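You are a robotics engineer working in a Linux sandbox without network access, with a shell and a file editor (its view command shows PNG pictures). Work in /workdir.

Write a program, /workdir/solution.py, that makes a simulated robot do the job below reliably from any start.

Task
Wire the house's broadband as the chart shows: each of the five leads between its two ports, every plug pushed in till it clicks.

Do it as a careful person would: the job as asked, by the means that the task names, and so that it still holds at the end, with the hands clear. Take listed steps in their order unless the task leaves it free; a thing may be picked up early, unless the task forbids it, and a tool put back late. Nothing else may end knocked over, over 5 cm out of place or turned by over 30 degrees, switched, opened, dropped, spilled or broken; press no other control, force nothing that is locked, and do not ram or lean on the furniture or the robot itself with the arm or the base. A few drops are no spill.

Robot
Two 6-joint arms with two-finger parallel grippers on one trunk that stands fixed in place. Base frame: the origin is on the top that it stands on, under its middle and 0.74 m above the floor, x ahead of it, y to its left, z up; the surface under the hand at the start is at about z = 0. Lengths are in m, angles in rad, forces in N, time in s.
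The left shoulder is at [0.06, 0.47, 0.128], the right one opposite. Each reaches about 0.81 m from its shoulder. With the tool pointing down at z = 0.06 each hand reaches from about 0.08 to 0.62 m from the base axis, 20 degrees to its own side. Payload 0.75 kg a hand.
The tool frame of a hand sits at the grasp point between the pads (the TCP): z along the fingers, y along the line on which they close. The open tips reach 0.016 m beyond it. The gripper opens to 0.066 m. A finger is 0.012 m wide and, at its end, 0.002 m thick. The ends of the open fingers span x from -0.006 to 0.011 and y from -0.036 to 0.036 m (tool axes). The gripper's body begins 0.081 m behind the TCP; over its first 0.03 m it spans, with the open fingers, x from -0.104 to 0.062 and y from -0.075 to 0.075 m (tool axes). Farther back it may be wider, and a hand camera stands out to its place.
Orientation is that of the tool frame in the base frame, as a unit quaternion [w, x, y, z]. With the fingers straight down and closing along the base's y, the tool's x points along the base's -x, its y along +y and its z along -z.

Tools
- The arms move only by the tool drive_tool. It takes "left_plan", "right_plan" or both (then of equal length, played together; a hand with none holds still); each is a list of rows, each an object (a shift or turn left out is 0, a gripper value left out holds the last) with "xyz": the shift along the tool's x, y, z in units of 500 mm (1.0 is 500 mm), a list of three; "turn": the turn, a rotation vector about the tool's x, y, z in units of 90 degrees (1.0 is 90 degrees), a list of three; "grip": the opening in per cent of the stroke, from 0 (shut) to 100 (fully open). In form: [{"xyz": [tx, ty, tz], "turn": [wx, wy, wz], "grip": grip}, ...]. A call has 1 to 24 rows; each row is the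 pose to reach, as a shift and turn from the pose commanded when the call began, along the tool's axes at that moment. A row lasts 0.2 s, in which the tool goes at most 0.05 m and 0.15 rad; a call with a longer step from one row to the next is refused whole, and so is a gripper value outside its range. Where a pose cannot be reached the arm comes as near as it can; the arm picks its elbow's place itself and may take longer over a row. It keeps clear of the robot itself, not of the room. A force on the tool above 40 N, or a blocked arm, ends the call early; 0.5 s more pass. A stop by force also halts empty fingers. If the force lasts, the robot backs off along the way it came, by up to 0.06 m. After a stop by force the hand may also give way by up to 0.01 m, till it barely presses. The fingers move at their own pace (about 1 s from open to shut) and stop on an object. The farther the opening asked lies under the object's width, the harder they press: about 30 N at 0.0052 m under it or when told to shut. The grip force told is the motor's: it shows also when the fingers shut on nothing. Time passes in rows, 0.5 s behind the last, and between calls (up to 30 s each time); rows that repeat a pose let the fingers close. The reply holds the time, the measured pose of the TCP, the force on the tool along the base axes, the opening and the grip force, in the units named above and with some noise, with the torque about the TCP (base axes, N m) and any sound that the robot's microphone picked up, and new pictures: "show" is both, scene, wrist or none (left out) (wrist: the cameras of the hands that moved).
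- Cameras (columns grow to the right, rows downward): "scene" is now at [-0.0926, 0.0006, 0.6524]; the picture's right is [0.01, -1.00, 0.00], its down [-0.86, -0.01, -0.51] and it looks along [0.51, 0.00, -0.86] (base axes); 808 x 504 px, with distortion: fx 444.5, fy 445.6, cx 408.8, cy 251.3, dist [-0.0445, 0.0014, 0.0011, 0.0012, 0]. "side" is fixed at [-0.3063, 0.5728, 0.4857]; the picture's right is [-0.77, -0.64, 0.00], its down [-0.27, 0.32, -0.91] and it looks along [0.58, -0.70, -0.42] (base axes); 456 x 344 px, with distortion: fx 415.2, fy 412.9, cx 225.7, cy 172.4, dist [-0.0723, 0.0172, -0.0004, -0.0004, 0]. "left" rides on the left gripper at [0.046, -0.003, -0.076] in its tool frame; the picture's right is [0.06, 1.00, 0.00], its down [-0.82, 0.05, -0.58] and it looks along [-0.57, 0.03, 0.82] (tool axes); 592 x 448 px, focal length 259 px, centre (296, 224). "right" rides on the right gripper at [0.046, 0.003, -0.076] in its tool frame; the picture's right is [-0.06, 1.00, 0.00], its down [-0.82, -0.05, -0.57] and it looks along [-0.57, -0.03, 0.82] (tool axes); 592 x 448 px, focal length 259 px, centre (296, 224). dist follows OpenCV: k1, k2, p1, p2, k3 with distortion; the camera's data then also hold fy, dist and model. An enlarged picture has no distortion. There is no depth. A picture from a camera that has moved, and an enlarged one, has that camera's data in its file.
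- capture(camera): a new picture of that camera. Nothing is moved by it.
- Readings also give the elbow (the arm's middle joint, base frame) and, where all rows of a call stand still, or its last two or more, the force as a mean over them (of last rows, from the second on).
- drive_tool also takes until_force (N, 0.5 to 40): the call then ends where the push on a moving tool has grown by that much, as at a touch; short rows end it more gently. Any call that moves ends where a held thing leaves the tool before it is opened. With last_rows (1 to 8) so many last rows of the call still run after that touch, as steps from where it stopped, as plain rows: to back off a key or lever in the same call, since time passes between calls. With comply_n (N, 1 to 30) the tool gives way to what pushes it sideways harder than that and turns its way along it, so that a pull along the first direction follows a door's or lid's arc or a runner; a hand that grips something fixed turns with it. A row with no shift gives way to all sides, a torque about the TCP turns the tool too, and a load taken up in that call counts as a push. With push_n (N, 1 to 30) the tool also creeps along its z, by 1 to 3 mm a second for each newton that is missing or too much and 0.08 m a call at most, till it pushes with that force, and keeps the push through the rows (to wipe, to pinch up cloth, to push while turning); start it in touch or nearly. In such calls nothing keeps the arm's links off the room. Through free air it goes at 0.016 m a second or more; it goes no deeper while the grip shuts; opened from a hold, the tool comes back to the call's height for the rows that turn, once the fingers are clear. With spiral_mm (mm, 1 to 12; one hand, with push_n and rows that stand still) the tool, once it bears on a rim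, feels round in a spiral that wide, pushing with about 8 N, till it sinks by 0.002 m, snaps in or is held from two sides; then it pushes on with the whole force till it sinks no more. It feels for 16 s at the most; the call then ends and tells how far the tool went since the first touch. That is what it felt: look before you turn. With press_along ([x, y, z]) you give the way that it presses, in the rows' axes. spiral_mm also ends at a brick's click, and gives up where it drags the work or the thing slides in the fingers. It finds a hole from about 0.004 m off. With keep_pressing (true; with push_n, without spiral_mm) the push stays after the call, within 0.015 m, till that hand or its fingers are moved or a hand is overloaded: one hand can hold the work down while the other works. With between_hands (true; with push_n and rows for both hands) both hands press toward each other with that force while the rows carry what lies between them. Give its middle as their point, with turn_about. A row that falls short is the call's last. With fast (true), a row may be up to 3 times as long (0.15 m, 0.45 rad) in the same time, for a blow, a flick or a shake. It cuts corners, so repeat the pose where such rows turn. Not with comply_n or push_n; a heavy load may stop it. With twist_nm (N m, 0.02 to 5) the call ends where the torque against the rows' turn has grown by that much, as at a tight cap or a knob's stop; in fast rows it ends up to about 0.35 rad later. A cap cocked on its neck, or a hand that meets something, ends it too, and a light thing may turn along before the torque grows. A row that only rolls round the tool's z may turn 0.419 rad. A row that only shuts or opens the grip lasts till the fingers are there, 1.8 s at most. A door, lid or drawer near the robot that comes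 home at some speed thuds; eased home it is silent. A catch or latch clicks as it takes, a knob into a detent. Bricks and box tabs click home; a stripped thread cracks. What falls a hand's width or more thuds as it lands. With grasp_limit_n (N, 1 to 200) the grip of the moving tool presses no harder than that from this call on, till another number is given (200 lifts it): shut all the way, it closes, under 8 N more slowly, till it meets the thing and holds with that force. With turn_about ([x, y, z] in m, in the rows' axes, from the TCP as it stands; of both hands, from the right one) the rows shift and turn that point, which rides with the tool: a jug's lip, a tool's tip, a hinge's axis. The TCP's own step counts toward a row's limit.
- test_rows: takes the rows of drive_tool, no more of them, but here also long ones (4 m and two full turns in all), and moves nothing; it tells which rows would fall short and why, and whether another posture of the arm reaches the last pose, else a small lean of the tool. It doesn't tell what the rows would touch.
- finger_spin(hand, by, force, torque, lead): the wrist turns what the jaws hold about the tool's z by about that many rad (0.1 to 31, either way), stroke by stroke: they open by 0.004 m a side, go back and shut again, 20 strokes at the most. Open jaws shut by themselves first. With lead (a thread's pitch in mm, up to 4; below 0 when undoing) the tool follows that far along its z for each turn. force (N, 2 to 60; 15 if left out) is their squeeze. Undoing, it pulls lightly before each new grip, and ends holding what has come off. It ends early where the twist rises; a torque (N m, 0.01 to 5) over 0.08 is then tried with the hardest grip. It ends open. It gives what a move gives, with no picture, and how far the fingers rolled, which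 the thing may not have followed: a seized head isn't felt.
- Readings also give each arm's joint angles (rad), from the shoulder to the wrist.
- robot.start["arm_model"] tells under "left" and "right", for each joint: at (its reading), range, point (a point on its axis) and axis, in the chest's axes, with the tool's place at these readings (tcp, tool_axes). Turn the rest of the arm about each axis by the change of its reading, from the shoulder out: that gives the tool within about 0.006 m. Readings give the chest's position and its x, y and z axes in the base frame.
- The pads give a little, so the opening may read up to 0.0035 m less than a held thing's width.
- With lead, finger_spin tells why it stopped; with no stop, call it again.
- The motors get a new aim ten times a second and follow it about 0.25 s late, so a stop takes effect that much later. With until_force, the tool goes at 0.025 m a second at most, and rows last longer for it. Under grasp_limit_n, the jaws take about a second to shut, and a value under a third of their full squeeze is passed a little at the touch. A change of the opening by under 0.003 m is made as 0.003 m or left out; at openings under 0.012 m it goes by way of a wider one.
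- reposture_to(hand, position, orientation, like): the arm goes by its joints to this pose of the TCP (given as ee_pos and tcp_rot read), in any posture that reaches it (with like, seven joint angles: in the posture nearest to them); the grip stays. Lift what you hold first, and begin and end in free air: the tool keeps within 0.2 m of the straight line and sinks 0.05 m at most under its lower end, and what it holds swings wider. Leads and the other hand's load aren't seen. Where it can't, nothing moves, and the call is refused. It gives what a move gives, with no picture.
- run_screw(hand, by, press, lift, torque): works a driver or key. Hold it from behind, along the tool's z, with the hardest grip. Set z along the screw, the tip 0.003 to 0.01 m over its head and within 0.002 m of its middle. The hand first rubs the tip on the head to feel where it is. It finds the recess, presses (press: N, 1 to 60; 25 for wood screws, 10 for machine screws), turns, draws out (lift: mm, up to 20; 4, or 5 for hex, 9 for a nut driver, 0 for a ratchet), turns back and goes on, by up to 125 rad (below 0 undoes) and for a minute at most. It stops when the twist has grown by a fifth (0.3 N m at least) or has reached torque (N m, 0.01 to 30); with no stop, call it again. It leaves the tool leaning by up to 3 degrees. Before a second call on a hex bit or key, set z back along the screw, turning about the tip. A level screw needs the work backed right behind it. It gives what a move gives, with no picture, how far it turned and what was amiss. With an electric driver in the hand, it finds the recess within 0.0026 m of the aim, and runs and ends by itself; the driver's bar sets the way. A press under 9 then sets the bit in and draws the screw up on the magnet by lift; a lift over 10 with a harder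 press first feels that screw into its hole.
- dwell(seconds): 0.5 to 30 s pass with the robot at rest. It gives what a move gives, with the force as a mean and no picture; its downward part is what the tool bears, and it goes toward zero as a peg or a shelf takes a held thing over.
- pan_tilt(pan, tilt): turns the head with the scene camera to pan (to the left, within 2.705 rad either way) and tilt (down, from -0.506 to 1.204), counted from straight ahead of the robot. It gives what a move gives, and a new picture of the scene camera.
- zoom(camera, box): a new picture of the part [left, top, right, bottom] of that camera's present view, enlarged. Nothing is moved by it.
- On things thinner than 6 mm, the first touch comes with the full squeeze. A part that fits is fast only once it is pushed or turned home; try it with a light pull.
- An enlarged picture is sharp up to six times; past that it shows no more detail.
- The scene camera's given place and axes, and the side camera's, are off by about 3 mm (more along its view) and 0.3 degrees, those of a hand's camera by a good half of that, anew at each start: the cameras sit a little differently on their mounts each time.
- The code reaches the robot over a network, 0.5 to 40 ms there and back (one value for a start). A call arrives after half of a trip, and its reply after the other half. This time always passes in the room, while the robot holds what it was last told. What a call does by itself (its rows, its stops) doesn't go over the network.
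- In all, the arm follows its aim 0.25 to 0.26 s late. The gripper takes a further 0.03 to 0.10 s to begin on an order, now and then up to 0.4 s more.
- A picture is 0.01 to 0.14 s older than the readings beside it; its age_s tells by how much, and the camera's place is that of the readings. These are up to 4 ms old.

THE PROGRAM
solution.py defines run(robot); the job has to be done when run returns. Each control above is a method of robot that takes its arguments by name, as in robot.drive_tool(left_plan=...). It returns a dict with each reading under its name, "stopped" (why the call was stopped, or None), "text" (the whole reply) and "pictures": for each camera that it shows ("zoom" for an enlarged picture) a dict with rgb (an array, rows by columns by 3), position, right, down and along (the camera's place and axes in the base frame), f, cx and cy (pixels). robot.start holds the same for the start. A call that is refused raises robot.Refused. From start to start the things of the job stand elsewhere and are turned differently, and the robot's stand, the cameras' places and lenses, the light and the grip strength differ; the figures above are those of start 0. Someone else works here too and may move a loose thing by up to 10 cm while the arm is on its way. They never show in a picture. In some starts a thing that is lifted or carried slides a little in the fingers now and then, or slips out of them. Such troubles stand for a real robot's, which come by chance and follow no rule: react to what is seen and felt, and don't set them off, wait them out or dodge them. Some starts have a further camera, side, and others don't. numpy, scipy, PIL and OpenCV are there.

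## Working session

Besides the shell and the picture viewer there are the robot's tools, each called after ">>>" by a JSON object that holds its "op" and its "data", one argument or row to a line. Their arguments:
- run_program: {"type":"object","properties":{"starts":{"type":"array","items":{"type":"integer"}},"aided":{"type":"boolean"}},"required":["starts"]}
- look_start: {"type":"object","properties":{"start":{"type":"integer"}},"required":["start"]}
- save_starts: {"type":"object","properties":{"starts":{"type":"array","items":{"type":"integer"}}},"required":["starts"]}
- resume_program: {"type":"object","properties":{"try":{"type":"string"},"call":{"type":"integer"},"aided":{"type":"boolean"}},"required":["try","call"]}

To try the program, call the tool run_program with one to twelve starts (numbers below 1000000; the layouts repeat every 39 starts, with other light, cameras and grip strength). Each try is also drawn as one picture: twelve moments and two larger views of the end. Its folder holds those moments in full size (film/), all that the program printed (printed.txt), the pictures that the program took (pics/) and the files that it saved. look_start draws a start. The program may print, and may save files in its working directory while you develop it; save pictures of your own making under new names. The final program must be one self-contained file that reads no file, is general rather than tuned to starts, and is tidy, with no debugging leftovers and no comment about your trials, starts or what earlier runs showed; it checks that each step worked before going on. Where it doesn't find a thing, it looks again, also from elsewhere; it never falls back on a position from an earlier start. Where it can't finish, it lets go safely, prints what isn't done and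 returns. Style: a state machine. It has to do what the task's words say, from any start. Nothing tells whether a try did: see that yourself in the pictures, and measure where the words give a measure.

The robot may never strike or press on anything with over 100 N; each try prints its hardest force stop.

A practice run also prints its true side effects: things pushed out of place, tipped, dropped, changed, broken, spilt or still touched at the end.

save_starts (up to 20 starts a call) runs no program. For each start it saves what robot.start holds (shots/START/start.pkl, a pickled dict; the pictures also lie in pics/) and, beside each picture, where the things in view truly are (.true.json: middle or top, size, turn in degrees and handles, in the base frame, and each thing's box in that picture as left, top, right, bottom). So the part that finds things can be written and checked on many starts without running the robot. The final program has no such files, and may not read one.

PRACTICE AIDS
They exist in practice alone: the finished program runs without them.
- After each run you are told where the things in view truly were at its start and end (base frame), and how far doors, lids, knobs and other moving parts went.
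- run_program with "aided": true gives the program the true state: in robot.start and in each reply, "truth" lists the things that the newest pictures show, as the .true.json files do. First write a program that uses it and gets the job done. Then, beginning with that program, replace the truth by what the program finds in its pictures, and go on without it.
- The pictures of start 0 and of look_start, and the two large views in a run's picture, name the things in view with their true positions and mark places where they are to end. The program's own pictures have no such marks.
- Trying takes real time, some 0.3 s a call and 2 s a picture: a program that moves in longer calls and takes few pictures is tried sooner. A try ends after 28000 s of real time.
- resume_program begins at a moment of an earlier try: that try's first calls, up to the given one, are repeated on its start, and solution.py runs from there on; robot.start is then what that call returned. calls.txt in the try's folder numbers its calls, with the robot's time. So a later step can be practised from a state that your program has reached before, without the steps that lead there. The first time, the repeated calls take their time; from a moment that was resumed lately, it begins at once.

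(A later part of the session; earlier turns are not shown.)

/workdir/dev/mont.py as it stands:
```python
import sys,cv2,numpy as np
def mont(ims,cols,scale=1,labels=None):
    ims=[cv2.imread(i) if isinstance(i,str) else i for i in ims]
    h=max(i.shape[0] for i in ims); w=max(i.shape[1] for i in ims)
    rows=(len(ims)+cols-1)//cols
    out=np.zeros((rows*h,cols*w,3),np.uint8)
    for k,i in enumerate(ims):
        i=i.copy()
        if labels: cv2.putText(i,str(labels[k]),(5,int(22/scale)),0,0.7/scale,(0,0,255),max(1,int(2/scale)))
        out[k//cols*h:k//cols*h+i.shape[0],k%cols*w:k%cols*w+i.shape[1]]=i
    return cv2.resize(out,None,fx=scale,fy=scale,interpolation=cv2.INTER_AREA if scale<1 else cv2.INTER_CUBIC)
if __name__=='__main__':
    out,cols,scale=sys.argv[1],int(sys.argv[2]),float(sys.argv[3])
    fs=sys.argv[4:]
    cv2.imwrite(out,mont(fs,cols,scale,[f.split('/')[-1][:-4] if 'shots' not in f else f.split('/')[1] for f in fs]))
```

>>> {"op": "run_program", "data": {
  "starts": [113,120,152,116,157,107,183,126,161,223]
}}

```text
start 113: the program ran to its end; ended at 650 s after 370 calls; force stops 0; side effects: none; picture: runs/079_start113/film.png
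truly, at the start (base frame, m): grey lead middle [0.179, 0.106, 0.004]; grey plug middle [0.285, 0.173, 0.006], turned -72.0 degrees; grey plug middle [0.302, 0.134, 0.007], turned -63.0 degrees; blue lead middle [0.268, -0.225, 0.003]; blue plug middle [0.392, -0.188, 0.006], turned -90.0 degrees; blue plug middle [0.392, -0.26, 0.006], turned -90.0 degrees; green lead middle [0.289, 0.111, 0.003]; green plug middle [0.412, 0.155, 0.006], turned -86.0 degrees; green plug middle [0.414, 0.083, 0.006], turned -84.0 degrees; yellow lead middle [0.28, -0.417, 0.003]; yellow plug middle [0.366, -0.32, 0.006], turned -57.0 degrees; yellow plug middle [0.405, -0.38, 0.006], turned -57.0 degrees; red lead middle [0.26, -0.082, 0.003]; red plug middle [0.338, 0.021, 0.006], turned -53.0 degrees; red plug middle [0.381, -0.037, 0.006], turned -53.0 degrees; wiring chart middle [0.688, -0.103, 0.173], turned -88.0 degrees
truly, at the end (base frame, m): grey lead middle [0.354, 0.134, 0.028]; grey plug middle [0.474, 0.185, 0.054], turned -90.0 degrees; grey plug middle [0.474, 0.084, 0.054], turned -90.0 degrees; blue lead middle [0.356, -0.103, 0.026]; blue plug middle [0.474, -0.03, 0.054], turned -90.0 degrees; blue plug middle [0.474, -0.162, 0.054], turned -90.0 degrees; green lead middle [0.364, -0.083, 0.034]; green plug middle [0.474, 0.038, 0.054], turned -90.0 degrees; green plug middle [0.473, -0.204, 0.054], turned -91.0 degrees; yellow lead middle [0.358, -0.156, 0.03]; yellow plug middle [0.474, -0.064, 0.054], turned -89.0 degrees; yellow plug middle [0.474, -0.246, 0.054], turned -91.0 degrees; red lead middle [0.375, -0.141, 0.033]; red plug middle [0.474, 0.004, 0.054], turned -89.0 degrees; red plug middle [0.475, -0.288, 0.054], turned -90.0 degrees

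start 120: the program ran to its end; ended at 674 s after 387 calls; force stops 0; side effects: none; picture: runs/079_start120/film.png
truly, at the start (base frame, m): grey lead middle [0.278, 0.363, 0.003]; grey plug middle [0.404, 0.392, 0.006], turned -93.0 degrees; grey plug middle [0.4, 0.32, 0.006], turned -93.0 degrees; blue lead middle [0.21, -0.042, 0.003]; blue plug middle [0.316, 0.032, 0.006], turned -71.0 degrees; blue plug middle [0.339, -0.036, 0.006], turned -71.0 degrees; green lead middle [0.279, 0.236, 0.003]; green plug middle [0.406, 0.26, 0.006], turned -95.0 degrees; green plug middle [0.4, 0.188, 0.006], turned -95.0 degrees; yellow lead middle [0.218, -0.245, 0.003]; yellow plug middle [0.334, -0.188, 0.006], turned -80.0 degrees; yellow plug middle [0.347, -0.259, 0.006], turned -80.0 degrees; red lead middle [0.275, 0.039, 0.004]; red plug middle [0.396, 0.086, 0.006], turned -84.0 degrees; red plug middle [0.403, 0.014, 0.006], turned -84.0 degrees; wiring chart middle [0.685, 0.096, 0.173], turned -91.0 degrees
truly, at the end (base frame, m): grey lead middle [0.354, 0.233, 0.029]; grey plug middle [0.474, 0.285, 0.054], turned -90.0 degrees; grey plug middle [0.474, 0.184, 0.054], turned -90.0 degrees; blue lead middle [0.354, 0.003, 0.027]; blue plug middle [0.473, 0.07, 0.054], turned -89.0 degrees; blue plug middle [0.473, -0.062, 0.054], turned -91.0 degrees; green lead middle [0.364, 0.017, 0.034]; green plug middle [0.474, 0.138, 0.054], turned -90.0 degrees; green plug middle [0.474, -0.104, 0.054], turned -90.0 degrees; yellow lead middle [0.358, -0.057, 0.029]; yellow plug middle [0.474, 0.036, 0.054], turned -90.0 degrees; yellow plug middle [0.474, -0.146, 0.054], turned -90.0 degrees; red lead middle [0.377, -0.042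, 0.028]; red plug middle [0.474, 0.104, 0.054], turned -90.0 degrees; red plug middle [0.474, -0.188, 0.054], turned -91.0 degrees

start 152: the program ran to its end; ended at 642 s after 371 calls; force stops 0; side effects: none; picture: runs/079_start152/film.png
truly, at the start (base frame, m): grey lead middle [0.179, 0.106, 0.004]; grey plug middle [0.285, 0.173, 0.006], turned -72.0 degrees; grey plug middle [0.302, 0.134, 0.007], turned -63.0 degrees; blue lead middle [0.268, -0.225, 0.003]; blue plug middle [0.392, -0.188, 0.006], turned -90.0 degrees; blue plug middle [0.392, -0.26, 0.006], turned -90.0 degrees; green lead middle [0.289, 0.111, 0.003]; green plug middle [0.412, 0.155, 0.006], turned -86.0 degrees; green plug middle [0.414, 0.083, 0.006], turned -84.0 degrees; yellow lead middle [0.28, -0.417, 0.003]; yellow plug middle [0.366, -0.32, 0.006], turned -57.0 degrees; yellow plug middle [0.405, -0.38, 0.006], turned -57.0 degrees; red lead middle [0.26, -0.082, 0.003]; red plug middle [0.338, 0.021, 0.006], turned -53.0 degrees; red plug middle [0.381, -0.037, 0.006], turned -53.0 degrees; wiring chart middle [0.688, -0.103, 0.173], turned -88.0 degrees
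truly, at the end (base frame, m): grey lead middle [0.354, 0.131, 0.028]; grey plug middle [0.474, 0.185, 0.054], turned -90.0 degrees; grey plug middle [0.474, 0.084, 0.054], turned -90.0 degrees; blue lead middle [0.356, -0.095, 0.026]; blue plug middle [0.474, -0.03, 0.054], turned -90.0 degrees; blue plug middle [0.474, -0.162, 0.054], turned -91.0 degrees; green lead middle [0.364, -0.083, 0.034]; green plug middle [0.473, 0.039, 0.054], turned -91.0 degrees; green plug middle [0.475, -0.204, 0.054], turned -90.0 degrees; yellow lead middle [0.358, -0.154, 0.029]; yellow plug middle [0.474, -0.064, 0.054], turned -90.0 degrees; yellow plug middle [0.474, -0.246, 0.054], turned -90.0 degrees; red lead middle [0.374, -0.142, 0.033]; red plug middle [0.474, 0.004, 0.054], turned -89.0 degrees; red plug middle [0.474, -0.288, 0.054], turned -91.0 degrees

start 116: the program ran to its end; ended at 689 s after 393 calls; force stops 0; side effects: none; picture: runs/079_start116/film.png
truly, at the start (base frame, m): grey lead middle [0.243, 0.358, 0.003]; grey plug middle [0.344, 0.439, 0.006], turned -68.0 degrees; grey plug middle [0.372, 0.372, 0.006], turned -68.0 degrees; blue lead middle [0.262, -0.026, 0.003]; blue plug middle [0.39, -0.016, 0.006], turned -99.0 degrees; blue plug middle [0.377, -0.086, 0.006], turned -102.0 degrees; green lead middle [0.238, 0.194, 0.003]; green plug middle [0.34, 0.273, 0.006], turned -68.0 degrees; green plug middle [0.367, 0.206, 0.006], turned -68.0 degrees; yellow lead middle [0.246, -0.218, 0.003]; yellow plug middle [0.364, -0.165, 0.006], turned -82.0 degrees; yellow plug middle [0.374, -0.237, 0.006], turned -82.0 degrees; red lead middle [0.186, 0.071, 0.003]; red plug middle [0.303, 0.126, 0.006], turned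 -77.0 degrees; red plug middle [0.308, 0.083, 0.006], turned -67.0 degrees; wiring chart middle [0.644, 0.104, 0.173], turned -89.0 degrees
truly, at the end (base frame, m): grey lead middle [0.304, 0.283, 0.029]; grey plug middle [0.424, 0.335, 0.054], turned -90.0 degrees; grey plug middle [0.424, 0.234, 0.054], turned -90.0 degrees; blue lead middle [0.306, 0.054, 0.027]; blue plug middle [0.424, 0.12, 0.054], turned -90.0 degrees; blue plug middle [0.424, -0.012, 0.054], turned -90.0 degrees; green lead middle [0.314, 0.067, 0.033]; green plug middle [0.424, 0.188, 0.054], turned -90.0 degrees; green plug middle [0.423, -0.054, 0.054], turned -91.0 degrees; yellow lead middle [0.308, -0.004, 0.03]; yellow plug middle [0.424, 0.086, 0.054], turned -90.0 degrees; yellow plug middle [0.424, -0.096, 0.054], turned -90.0 degrees; red lead middle [0.327, 0.008, 0.028]; red plug middle [0.424, 0.154, 0.054], turned -90.0 degrees; red plug middle [0.424, -0.138, 0.054], turned -91.0 degrees

start 157: the program ran to its end; ended at 738 s after 433 calls; force stops 0; side effects: none; picture: runs/079_start157/film.png
truly, at the start (base frame, m): grey lead middle [0.323, 0.365, 0.003]; grey plug middle [0.447, 0.401, 0.006], turned -90.0 degrees; grey plug middle [0.447, 0.329, 0.006], turned -90.0 degrees; blue lead middle [0.186, 0.013, 0.004]; blue plug middle [0.312, 0.052, 0.006], turned -85.0 degrees; blue plug middle [0.308, -0.012, 0.007], turned -86.0 degrees; green lead middle [0.265, 0.123, 0.003]; green plug middle [0.366, 0.205, 0.006], turned -67.0 degrees; green plug middle [0.393, 0.138, 0.006], turned -67.0 degrees; yellow lead middle [0.201, -0.24, 0.003]; yellow plug middle [0.3, -0.157, 0.006], turned -66.0 degrees; yellow plug middle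 [0.329, -0.222, 0.006], turned -66.0 degrees; red lead middle [0.292, -0.036, 0.003]; red plug middle [0.393, 0.045, 0.006], turned -67.0 degrees; red plug middle [0.421, -0.022, 0.006], turned -67.0 degrees; wiring chart middle [0.696, 0.065, 0.173], turned -90.0 degrees
truly, at the end (base frame, m): grey lead middle [0.354, 0.233, 0.029]; grey plug middle [0.474, 0.285, 0.054], turned -90.0 degrees; grey plug middle [0.474, 0.184, 0.054], turned -90.0 degrees; blue lead middle [0.357, -0.001, 0.023]; blue plug middle [0.474, 0.07, 0.054], turned -90.0 degrees; blue plug middle [0.474, -0.062, 0.054], turned -90.0 degrees; green lead middle [0.365, 0.016, 0.033]; green plug middle [0.474, 0.138, 0.054], turned -90.0 degrees; green plug middle [0.474, -0.104, 0.054], turned -90.0 degrees; yellow lead middle [0.358, -0.055, 0.029]; yellow plug middle [0.474, 0.036, 0.054], turned -90.0 degrees; yellow plug middle [0.474, -0.146, 0.054], turned -90.0 degrees; red lead middle [0.375, -0.042, 0.032]; red plug middle [0.474, 0.104, 0.054], turned -89.0 degrees; red plug middle [0.473, -0.188, 0.054], turned -91.0 degrees
straddle: the fingers did not get down beside the lead
straddle: the fingers did not get down beside the lead

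start 107: the program ran to its end; ended at 607 s after 353 calls; force stops 0; side effects: none; picture: runs/079_start107/film.png
truly, at the start (base frame, m): grey lead middle [0.264, 0.344, 0.003]; grey plug middle [0.389, 0.311, 0.006], turned -121.0 degrees; grey plug middle [0.352, 0.249, 0.006], turned -121.0 degrees; blue lead middle [0.228, -0.179, 0.003]; blue plug middle [0.316, -0.084, 0.006], turned -55.0 degrees; blue plug middle [0.353, -0.146, 0.006], turned -60.0 degrees; green lead middle [0.241, 0.039, 0.003]; green plug middle [0.319, 0.142, 0.006], turned -53.0 degrees; green plug middle [0.362, 0.085, 0.006], turned -53.0 degrees; yellow lead middle [0.206, -0.313, 0.003]; yellow plug middle [0.322, -0.255, 0.006], turned -79.0 degrees; yellow plug middle [0.335, -0.326, 0.006], turned -79.0 degrees; red lead middle [0.262, -0.07, 0.003]; red plug middle [0.369, 0.002, 0.006], turned -72.0 degrees; red plug middle [0.392, -0.067, 0.006], turned -71.0 degrees; wiring chart middle [0.643, -0.054, 0.173], turned -92.0 degrees
truly, at the end (base frame, m): grey lead middle [0.304, 0.184, 0.029]; grey plug middle [0.424, 0.236, 0.054], turned -91.0 degrees; grey plug middle [0.424, 0.134, 0.054], turned -90.0 degrees; blue lead middle [0.306, -0.048, 0.026]; blue plug middle [0.424, 0.02, 0.054], turned -90.0 degrees; blue plug middle [0.424, -0.112, 0.054], turned -90.0 degrees; green lead middle [0.315, -0.033, 0.034]; green plug middle [0.424, 0.088, 0.054], turned -90.0 degrees; green plug middle [0.424, -0.154, 0.054], turned -90.0 degrees; yellow lead middle [0.308, -0.104, 0.03]; yellow plug middle [0.424, -0.014, 0.054], turned -90.0 degrees; yellow plug middle [0.425, -0.196, 0.054], turned -90.0 degrees; red lead middle [0.325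, -0.092, 0.034]; red plug middle [0.424, 0.054, 0.054], turned -89.0 degrees; red plug middle [0.424, -0.238, 0.054], turned -91.0 degrees

start 183: the program ran to its end; ended at 772 s after 459 calls; force stops 0; side effects: none; picture: runs/079_start183/film.png
truly, at the start (base frame, m): grey lead middle [0.263, 0.307, 0.003]; grey plug middle [0.39, 0.331, 0.006], turned -95.0 degrees; grey plug middle [0.383, 0.259, 0.006], turned -95.0 degrees; blue lead middle [0.228, -0.13, 0.004]; blue plug middle [0.359, -0.155, 0.006], turned 87.0 degrees; blue plug middle [0.314, -0.184, 0.008], turned 43.0 degrees; green lead middle [0.195, 0.059, 0.003]; green plug middle [0.286, 0.155, 0.006], turned -58.0 degrees; green plug middle [0.316, 0.091, 0.007], turned -60.0 degrees; yellow lead middle [0.159, -0.203, 0.003]; yellow plug middle [0.288, -0.21, 0.006], turned -109.0 degrees; yellow plug middle [0.264, -0.278, 0.006], turned -109.0 degrees; red lead middle [0.253, 0.033, 0.004]; red plug middle [0.381, 0.047, 0.006], turned -100.0 degrees; red plug middle [0.369, -0.024, 0.006], turned -100.0 degrees; wiring chart middle [0.644, -0.009, 0.173], turned -90.0 degrees
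truly, at the end (base frame, m): grey lead middle [0.304, 0.183, 0.029]; grey plug middle [0.424, 0.235, 0.054], turned -90.0 degrees; grey plug middle [0.424, 0.134, 0.054], turned -90.0 degrees; blue lead middle [0.305, -0.044, 0.028]; blue plug middle [0.424, 0.02, 0.054], turned -90.0 degrees; blue plug middle [0.424, -0.112, 0.054], turned -90.0 degrees; green lead middle [0.316, -0.033, 0.028]; green plug middle [0.424, 0.088, 0.054], turned -90.0 degrees; green plug middle [0.424, -0.154, 0.054], turned -91.0 degrees; yellow lead middle [0.308, -0.105, 0.03]; yellow plug middle [0.424, -0.014, 0.054], turned -90.0 degrees; yellow plug middle [0.425, -0.196, 0.054], turned -90.0 degrees; red lead middle [0.327, -0.092, 0.028]; red plug middle [0.424, 0.054, 0.054], turned -90.0 degrees; red plug middle [0.425, -0.238, 0.054], turned -90.0 degrees

start 126: the program ran to its end; ended at 787 s after 457 calls; force stops 1, the hardest at 40 N; side effects: none; picture: runs/079_start126/film.png
truly, at the start (base frame, m): grey lead middle [0.093, 0.225, 0.004]; grey plug middle [0.229, 0.224, 0.006], turned -107.0 degrees; grey plug middle [0.193, 0.147, 0.007], turned -108.0 degrees; blue lead middle [0.134, -0.092, 0.003]; blue plug middle [0.262, -0.077, 0.006], turned -99.0 degrees; blue plug middle [0.25, -0.148, 0.006], turned -99.0 degrees; green lead middle [0.2, 0.165, 0.003]; green plug middle [0.324, 0.203, 0.006], turned -89.0 degrees; green plug middle [0.325, 0.131, 0.006], turned -89.0 degrees; yellow lead middle [0.229, -0.283, 0.003]; yellow plug middle [0.356, -0.308, 0.006], turned -117.0 degrees; yellow plug middle [0.323, -0.372, 0.006], turned -117.0 degrees; red lead middle [0.213, 0.019, 0.003]; red plug middle [0.321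, 0.09, 0.006], turned -73.0 degrees; red plug middle [0.343, 0.021, 0.006], turned -73.0 degrees; wiring chart middle [0.599, -0.007, 0.173], turned -90.0 degrees
truly, at the end (base frame, m): grey lead middle [0.27, 0.147, 0.022]; grey plug middle [0.374, 0.235, 0.054], turned -89.0 degrees; grey plug middle [0.374, 0.134, 0.054], turned -89.0 degrees; blue lead middle [0.256, -0.048, 0.024]; blue plug middle [0.374, 0.02, 0.054], turned -89.0 degrees; blue plug middle [0.374, -0.112, 0.054], turned -90.0 degrees; green lead middle [0.276, -0.01, 0.029]; green plug middle [0.374, 0.088, 0.054], turned -91.0 degrees; green plug middle [0.375, -0.154, 0.054], turned -90.0 degrees; yellow lead middle [0.258, -0.103, 0.029]; yellow plug middle [0.374, -0.014, 0.054], turned -90.0 degrees; yellow plug middle [0.373, -0.195, 0.054], turned -92.0 degrees; red lead middle [0.274, -0.091, 0.032]; red plug middle [0.374, 0.054, 0.054], turned -89.0 degrees; red plug middle [0.373, -0.237, 0.054], turned -92.0 degrees
lift: the plug has slid too far in the fingers
straddle: the fingers did not get down beside the lead
lay_down: the right arm stopped in row 10 (right hand): the force on the tool passed its limit at 40 N (the readings are from after the stop); the commanded pose is now the measured one

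start 161: the program ran to its end; ended at 664 s after 405 calls; force stops 0; side effects: none; picture: runs/079_start161/film.png
truly, at the start (base frame, m): grey lead middle [0.17, 0.203, 0.004]; grey plug middle [0.295, 0.216, 0.006], turned -100.0 degrees; grey plug middle [0.29, 0.144, 0.006], turned -101.0 degrees; blue lead middle [0.183, -0.092, 0.003]; blue plug middle [0.314, -0.094, 0.006], turned -106.0 degrees; blue plug middle [0.29, -0.162, 0.006], turned -105.0 degrees; green lead middle [0.167, 0.158, 0.003]; green plug middle [0.294, 0.183, 0.006], turned -94.0 degrees; green plug middle [0.288, 0.111, 0.006], turned -94.0 degrees; yellow lead middle [0.079, -0.219, 0.003]; yellow plug middle [0.193, -0.158, 0.006], turned -78.0 degrees; yellow plug middle [0.208, -0.228, 0.006], turned -78.0 degrees; red lead middle [0.169, -0.051, 0.005]; red plug middle [0.273, 0.02, 0.006], turned -75.0 degrees; red plug middle [0.3, -0.043, 0.007], turned -71.0 degrees; wiring chart middle [0.595, -0.034, 0.173], turned -90.0 degrees
truly, at the end (base frame, m): grey lead middle [0.253, 0.181, 0.028]; grey plug middle [0.373, 0.235, 0.054], turned -90.0 degrees; grey plug middle [0.374, 0.134, 0.054], turned -90.0 degrees; blue lead middle [0.255, -0.044, 0.026]; blue plug middle [0.374, 0.02, 0.054], turned -89.0 degrees; blue plug middle [0.374, -0.112, 0.054], turned -90.0 degrees; green lead middle [0.264, -0.033, 0.034]; green plug middle [0.374, 0.088, 0.054], turned -90.0 degrees; green plug middle [0.374, -0.154, 0.054], turned -91.0 degrees; yellow lead middle [0.258, -0.104, 0.03]; yellow plug middle [0.374, -0.014, 0.054], turned -90.0 degrees; yellow plug middle [0.375, -0.196, 0.054], turned -90.0 degrees; red lead middle [0.274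, -0.091, 0.033]; red plug middle [0.374, 0.054, 0.054], turned -89.0 degrees; red plug middle [0.373, -0.237, 0.054], turned -92.0 degrees
grasp: the fingers did not close on the lead alone

start 223: the program ran to its end; ended at 2691 s after 1353 calls; force stops 0; side effects: none; picture: runs/079_start223/film.png
truly, at the start (base frame, m): grey lead middle [0.257, 0.298, 0.003]; grey plug middle [0.385, 0.285, 0.006], turned -112.0 degrees; grey plug middle [0.358, 0.218, 0.006], turned -112.0 degrees; blue lead middle [0.215, 0.027, 0.004]; blue plug middle [0.338, -0.011, 0.007], turned -124.0 degrees; blue plug middle [0.297, -0.072, 0.006], turned -123.0 degrees; green lead middle [0.229, 0.075, 0.005]; green plug middle [0.331, 0.148, 0.006], turned -75.0 degrees; green plug middle [0.361, 0.081, 0.006], turned -70.0 degrees; yellow lead middle [0.308, -0.198, 0.003]; yellow plug middle [0.423, -0.139, 0.006], turned -79.0 degrees; yellow plug middle [0.437, -0.209, 0.006], turned -79.0 degrees; red lead middle [0.313, 0.053, 0.003]; red plug middle [0.428, 0.114, 0.006], turned -78.0 degrees; red plug middle [0.443, 0.044, 0.006], turned -78.0 degrees; wiring chart middle [0.69, 0.072, 0.173], turned -88.0 degrees
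truly, at the end (base frame, m): grey lead middle [0.354, 0.186, 0.029]; grey plug middle [0.474, 0.235, 0.054], turned -90.0 degrees; grey plug middle [0.473, 0.134, 0.054], turned -90.0 degrees; blue lead middle [0.372, -0.063, 0.03]; blue plug middle [0.474, 0.02, 0.054], turned -90.0 degrees; blue plug middle [0.474, -0.112, 0.054], turned -91.0 degrees; green lead middle [0.369, -0.029, 0.036]; green plug middle [0.474, 0.087, 0.054], turned -88.0 degrees; green plug middle [0.474, -0.154, 0.054], turned -90.0 degrees; yellow lead middle [0.361, -0.109, 0.024]; yellow plug middle [0.474, -0.014, 0.054], turned -89.0 degrees; yellow plug middle [0.474, -0.196, 0.054], turned -91.0 degrees; red lead middle [0.306, 0.012, 0.027]; red plug middle [0.473, 0.054, 0.054], turned -91.0 degrees; red plug middle [0.326, -0.12, 0.008], turned -55.0 degrees
straddle: the fingers did not get down beside the lead
lift: the left arm does not reach that far
lift: the right arm stopped in row 11 (right hand): the held thing left the tool; the commanded pose is now the measured one
draw_out: the right arm stopped in row 15 (right hand): the arm was blocked; the commanded pose is now the measured one
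hover: the hand cannot get at the red lead
descend: the red lead is not where it was seen
straddle: the fingers did not get down beside the lead
straddle: the fingers did not get down beside the lead
descend: the red lead is not where it was seen
descend: the red lead is not where it was seen
straddle: the fingers did not get down beside the lead
grasp: the fingers did not close on the lead alone
grasp: the fingers did not close on the lead alone
lift: the plug does not show in the fingers as it should
straddle: the fingers did not get down beside the lead
straddle: the fingers did not get down beside the lead
grasp: the fingers did not close on the lead alone
straddle: the fingers did not get down beside the lead
descend: the red lead is not where it was seen
descend: the left arm fell short of its aim
descend: the red lead is not where it was seen
straddle: the fingers did not get down beside the lead
grasp: the fingers did not close on the lead alone
survey: too many tries
Not done: the red lead is not in ROOM 4.
```

```bash
cd /workdir/dev && cat sum.py | head -40; cat sh.py; cat top.py; python3 sh.py 079_start223 'step|trouble' | head -120
```

```text
import sys,glob,re,os,collections
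for run in sorted(glob.glob(f'/workdir/runs/{sys.argv[1]}_*'),key=lambda r:int(r.split('start')[-1])):
    L=open(run+'/log.txt').read().split('\n');out=[];cur=None
    for l in L:
        m=re.match(r'([\d.]+) step (\w+) (.*) (left|right) (\w+) ?(\S*)',l)
        if m: cur=[f"{float(m[1]):.0f}:{m[2][:3]}>{m[3].replace(' ','').replace('ROOM','R').replace('LAN','L')}{m[4][0]}"+('*%s%d'%(m[5],1000*float(m[6] or 0)) if m[5] not in('False','wire') else '')];out.append(cur)
        elif cur is None:
            if 'trouble' in l: out.append([l])
        elif 'overturned' in l: cur.append('OVER')
        elif ' try [' in l: cur.append('t')
        elif re.search(r' in [\d.]+ \[',l): cur.append('i')
        elif ' push ' in l: cur.append('p')
        elif ' relaxed ' in l and 'True' in l: cur.append('P')
        elif 'trouble' in l: cur.append('!'+l.split()[2]+':'+l.split()[-1])
        elif 'stopped stopped' in l and 'sank' not in l: cur.append('S')
    n=sum('P' in c for c in out)
    print(run.split('_')[-1],n,'of',len(out),'|',' '.join(c[0]+'='+''.join(c[1:]) for c in out if len(sys.argv)>2 or not re.fullmatch('ti+p*P',''.join(c[1:]))))
# before/after of all errands of a kind: sh.py RUN regex [n after]
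import sys,glob,re,cv2,numpy as np
from mont import mont
ims=[];labs=[];n=int(sys.argv[3]) if len(sys.argv)>3 else 1
for run in sorted(glob.glob(f'/workdir/runs/{sys.argv[1]}_*')):
    ev=[]
    for l in open(run+'/log.txt'):
        m=re.search(r' survey .*(s\d+)$',l.strip('\n'))
        if m: ev.append([m[1],'',False])
        elif ' step ' in l: ev[-1][1]=l
        elif 'trouble' in l and ev: ev[-1][2]=True
    for i,(s,l,t) in enumerate(ev):
        if re.search(sys.argv[2],l) and not t:
            for j in range(i,i+n+1):
                j=min(j,len(ev)-1);im=cv2.imread(f'{run}/{ev[j][0]}_survey.jpg');ims.append(im[20:,140:-100]);labs.append(run.split('start')[1]+':%d '%j+' '.join(ev[j][1].split()[3:]))
cols=4 if n!=2 else 6
cv2.imwrite('v/m.png',mont(ims,cols,1600/cols/ims[0].shape[1],labs))
# top-down montage from the head zooms of any run: top.py RUN_startS idx,idx [x0 x1 y0 y1]
import sys,glob,json,cv2,numpy as np
from mont import mont
run=sys.argv[1];P=[]
for f in sorted(glob.glob(f'/workdir/runs/{run}/pics/*_zoom.json'),key=lambda f:int(f.split('/')[-1].split('_')[0])):
    d=json.load(open(f));n=int(f.split('/')[-1].split('_')[0])
    if d['position'][2]>0.55: P.append((n,f,d))
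S=[(a,b) for a,b in zip(P,P[1:]) if b[0]==a[0]+1]
x0,x1,y0,y1=map(float,sys.argv[3:7]) if len(sys.argv)>3 else (0,.52,-.45,.45)
def top(pair,res=1e-3):
    X,Y=np.meshgrid(np.arange(x1,x0,-res),np.arange(y1,y0,-res),indexing='ij');p=np.stack([X,Y,X*0+.006],-1)
    out=np.zeros(X.shape+(3,),np.uint8);best=np.zeros(X.shape)
    for n,f,d in pair:
        im=cv2.imread(f[:-4]+'png');q=(p-d['position'])@np.array([d['right'],d['down'],d['along']]).T
        u=(d['f']*q[...,0]/q[...,2]+d['cx']).astype('f4');v=(d['f']*q[...,1]/q[...,2]+d['cy']).astype('f4')
        m=np.minimum(np.minimum(u,im.shape[1]-u),np.minimum(v,im.shape[0]-v));w=cv2.remap(im,u,v,cv2.INTER_CUBIC)
        out[m>best]=w[m>best];best=np.maximum(best,m)
    return out
sel=[k for k in eval('['+sys.argv[2]+']') if -len(S)<=k<len(S)]
cols=1 if len(sel)==1 else 2 if len(sel)<=4 else 3 if len(sel)<=9 else 4
res=(y1-y0)/(1560/max(cols,1.5))
cv2.imwrite('/workdir/dev/v/m.png',mont([top(S[k],res) for k in sel],cols,1,[f'{k} #{S[k][0][0]}' for k in sel]));print(len(S),'surveys')Traceback (most recent call last):
  File "/workdir/dev/sh.py", line 17, in <module>
    cv2.imwrite('v/m.png',mont(ims,cols,1600/cols/ims[0].shape[1],labs))
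                                                  ~~~^^^
IndexError: list index out of range
```

```bash
cd /workdir/dev && python3 sum.py 079; python3 sum.py 079 all | grep '^223' | tr ' ' '\n' | nl -v -5 | paste - - - | column -t; python3 top.py 079_start223 0,1,2,3,4,5,6,7,8,9,10,11 0.05 0.52 -0.32 0.32
```

```text
start107 10 of 11 | 120:red>R4r*shift235= 220:red>L2r=tiiiiiitiiipppP
start113 10 of 12 | 351:red>R4r*shift235= 497:gre>R2l*shift235=
start116 10 of 13 | 138:blu>L3r*shift235= 239:blu>R1l*lay95= 334:gre>R2l=tiiiiiitiiiipP 548:yel>L4r*lay0=
start120 10 of 13 | 139:blu>R1r*draw45= 170:blu>L3l*lay30= 426:gre>R2l*lay0=
start126 10 of 16 | 28:blu>L3l=ttiiiipP 234:yel>L4r*lay30= 367:red>R4r*shift220= 517:gre>L1l=!lift:fingers 551:gre>R2l*lay0=!straddle:lead 636:gre>R2r*lay30=S!lay_down:stop) 686:gre>R2r*lay30=
start152 10 of 12 | 234:red>R4r*shift235= 484:gre>R2l*shift235=
start157 10 of 16 | 183:red>R4r*lay30= 221:red>R4r=!straddle:lead 251:red>R4r=!straddle:lead 280:red>R4r*lay30= 464:gre>R2l*lay0= 501:gre>R2l*lay0=
start161 10 of 13 | 123:red>R4r=ttiiippP 416:gre>R2l*shift235=!grasp:alone 471:gre>R2l*shift220= 516:gre>R2l*lay0=
start183 10 of 16 | 28:blu>R1r*shifthook235= 80:gre>R2r*layhook0= 215:gre>R2r*draw55= 245:gre>R2r*lay30= 381:gre>WANl=tiiiiiitiiipP 492:blu>L3l*draw75= 524:blu>L3l*lay30=
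start223 9 of 60 | 28:blu>L3l*layhook0= 68:blu>R1r=tiiiiiitiiipP 494:red>R4r*shift235=!straddle:lead 544:red>L2l*shift220=!lift:far 654:red>R4r=S!lift:tool 697:red>R4r=OVER 753:red>R4r*draw85= 786:red>R4r*draw95=S!draw_out:blocked 828:red>R4r*draw85= 859:red>R4r*draw65=!hover:lead 878:red>R4r*draw85= 909:red>R4r*lay75= 949:red>R4l*lay0=!descend:seen 984:red>R4l*lay0=!straddle:lead 1027:red>R4r*lay85= 1066:red>R4r=OVER 1116:red>R4r*lay125= 1154:red>R4r=OVER 1203:red>R4r=OVER 1257:red>R4r*lay115= 1303:red>R4r=OVER!straddle:lead 1345:red>R4r=OVER!descend:seen 1379:red>R4r*lay115= 1418:red>R4r=OVER!descend:seen 1450:red>R4r=OVER 1502:red>R4r=OVER!straddle:lead 1546:red>R4r*lay30=!grasp:alone 1589:red>R4r*lay115= 1629:red>R4r=OVER 1684:red>R4r=!grasp:alone 1715:red>R4r=!lift:should 1764:red>R4r=OVER 1817:red>R4r*lay135= 1858:red>R4r=OVER 1910:red>R4r*lay115= 1951:red>R4r=OVER 1999:red>R4r=OVER!straddle:lead 2044:red>R4r*lay135= 2086:red>R4r*lay0= 2136:red>R4r*lay55= 2177:red>R4l*lay0=!straddle:lead 2218:red>R4l*lay30=!grasp:alone 2260:red>R4l*lay45= 2309:red>R4l*lay0=!straddle:lead 2352:red>R4l*lay30=!descend:seen 2387:red>R4l*lay0= 2452:red>R4l*lay0=!descend:aim 2488:red>R4l*lay30=!descend:seen 2523:red>R4r=OVER!straddle:lead 2562:red>R4l*lay30=!grasp:alone 2607:red>R4l*lay55= 2648:red>R4r*lay85=!survey:tries
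61 surveysbash: column: command not found
```

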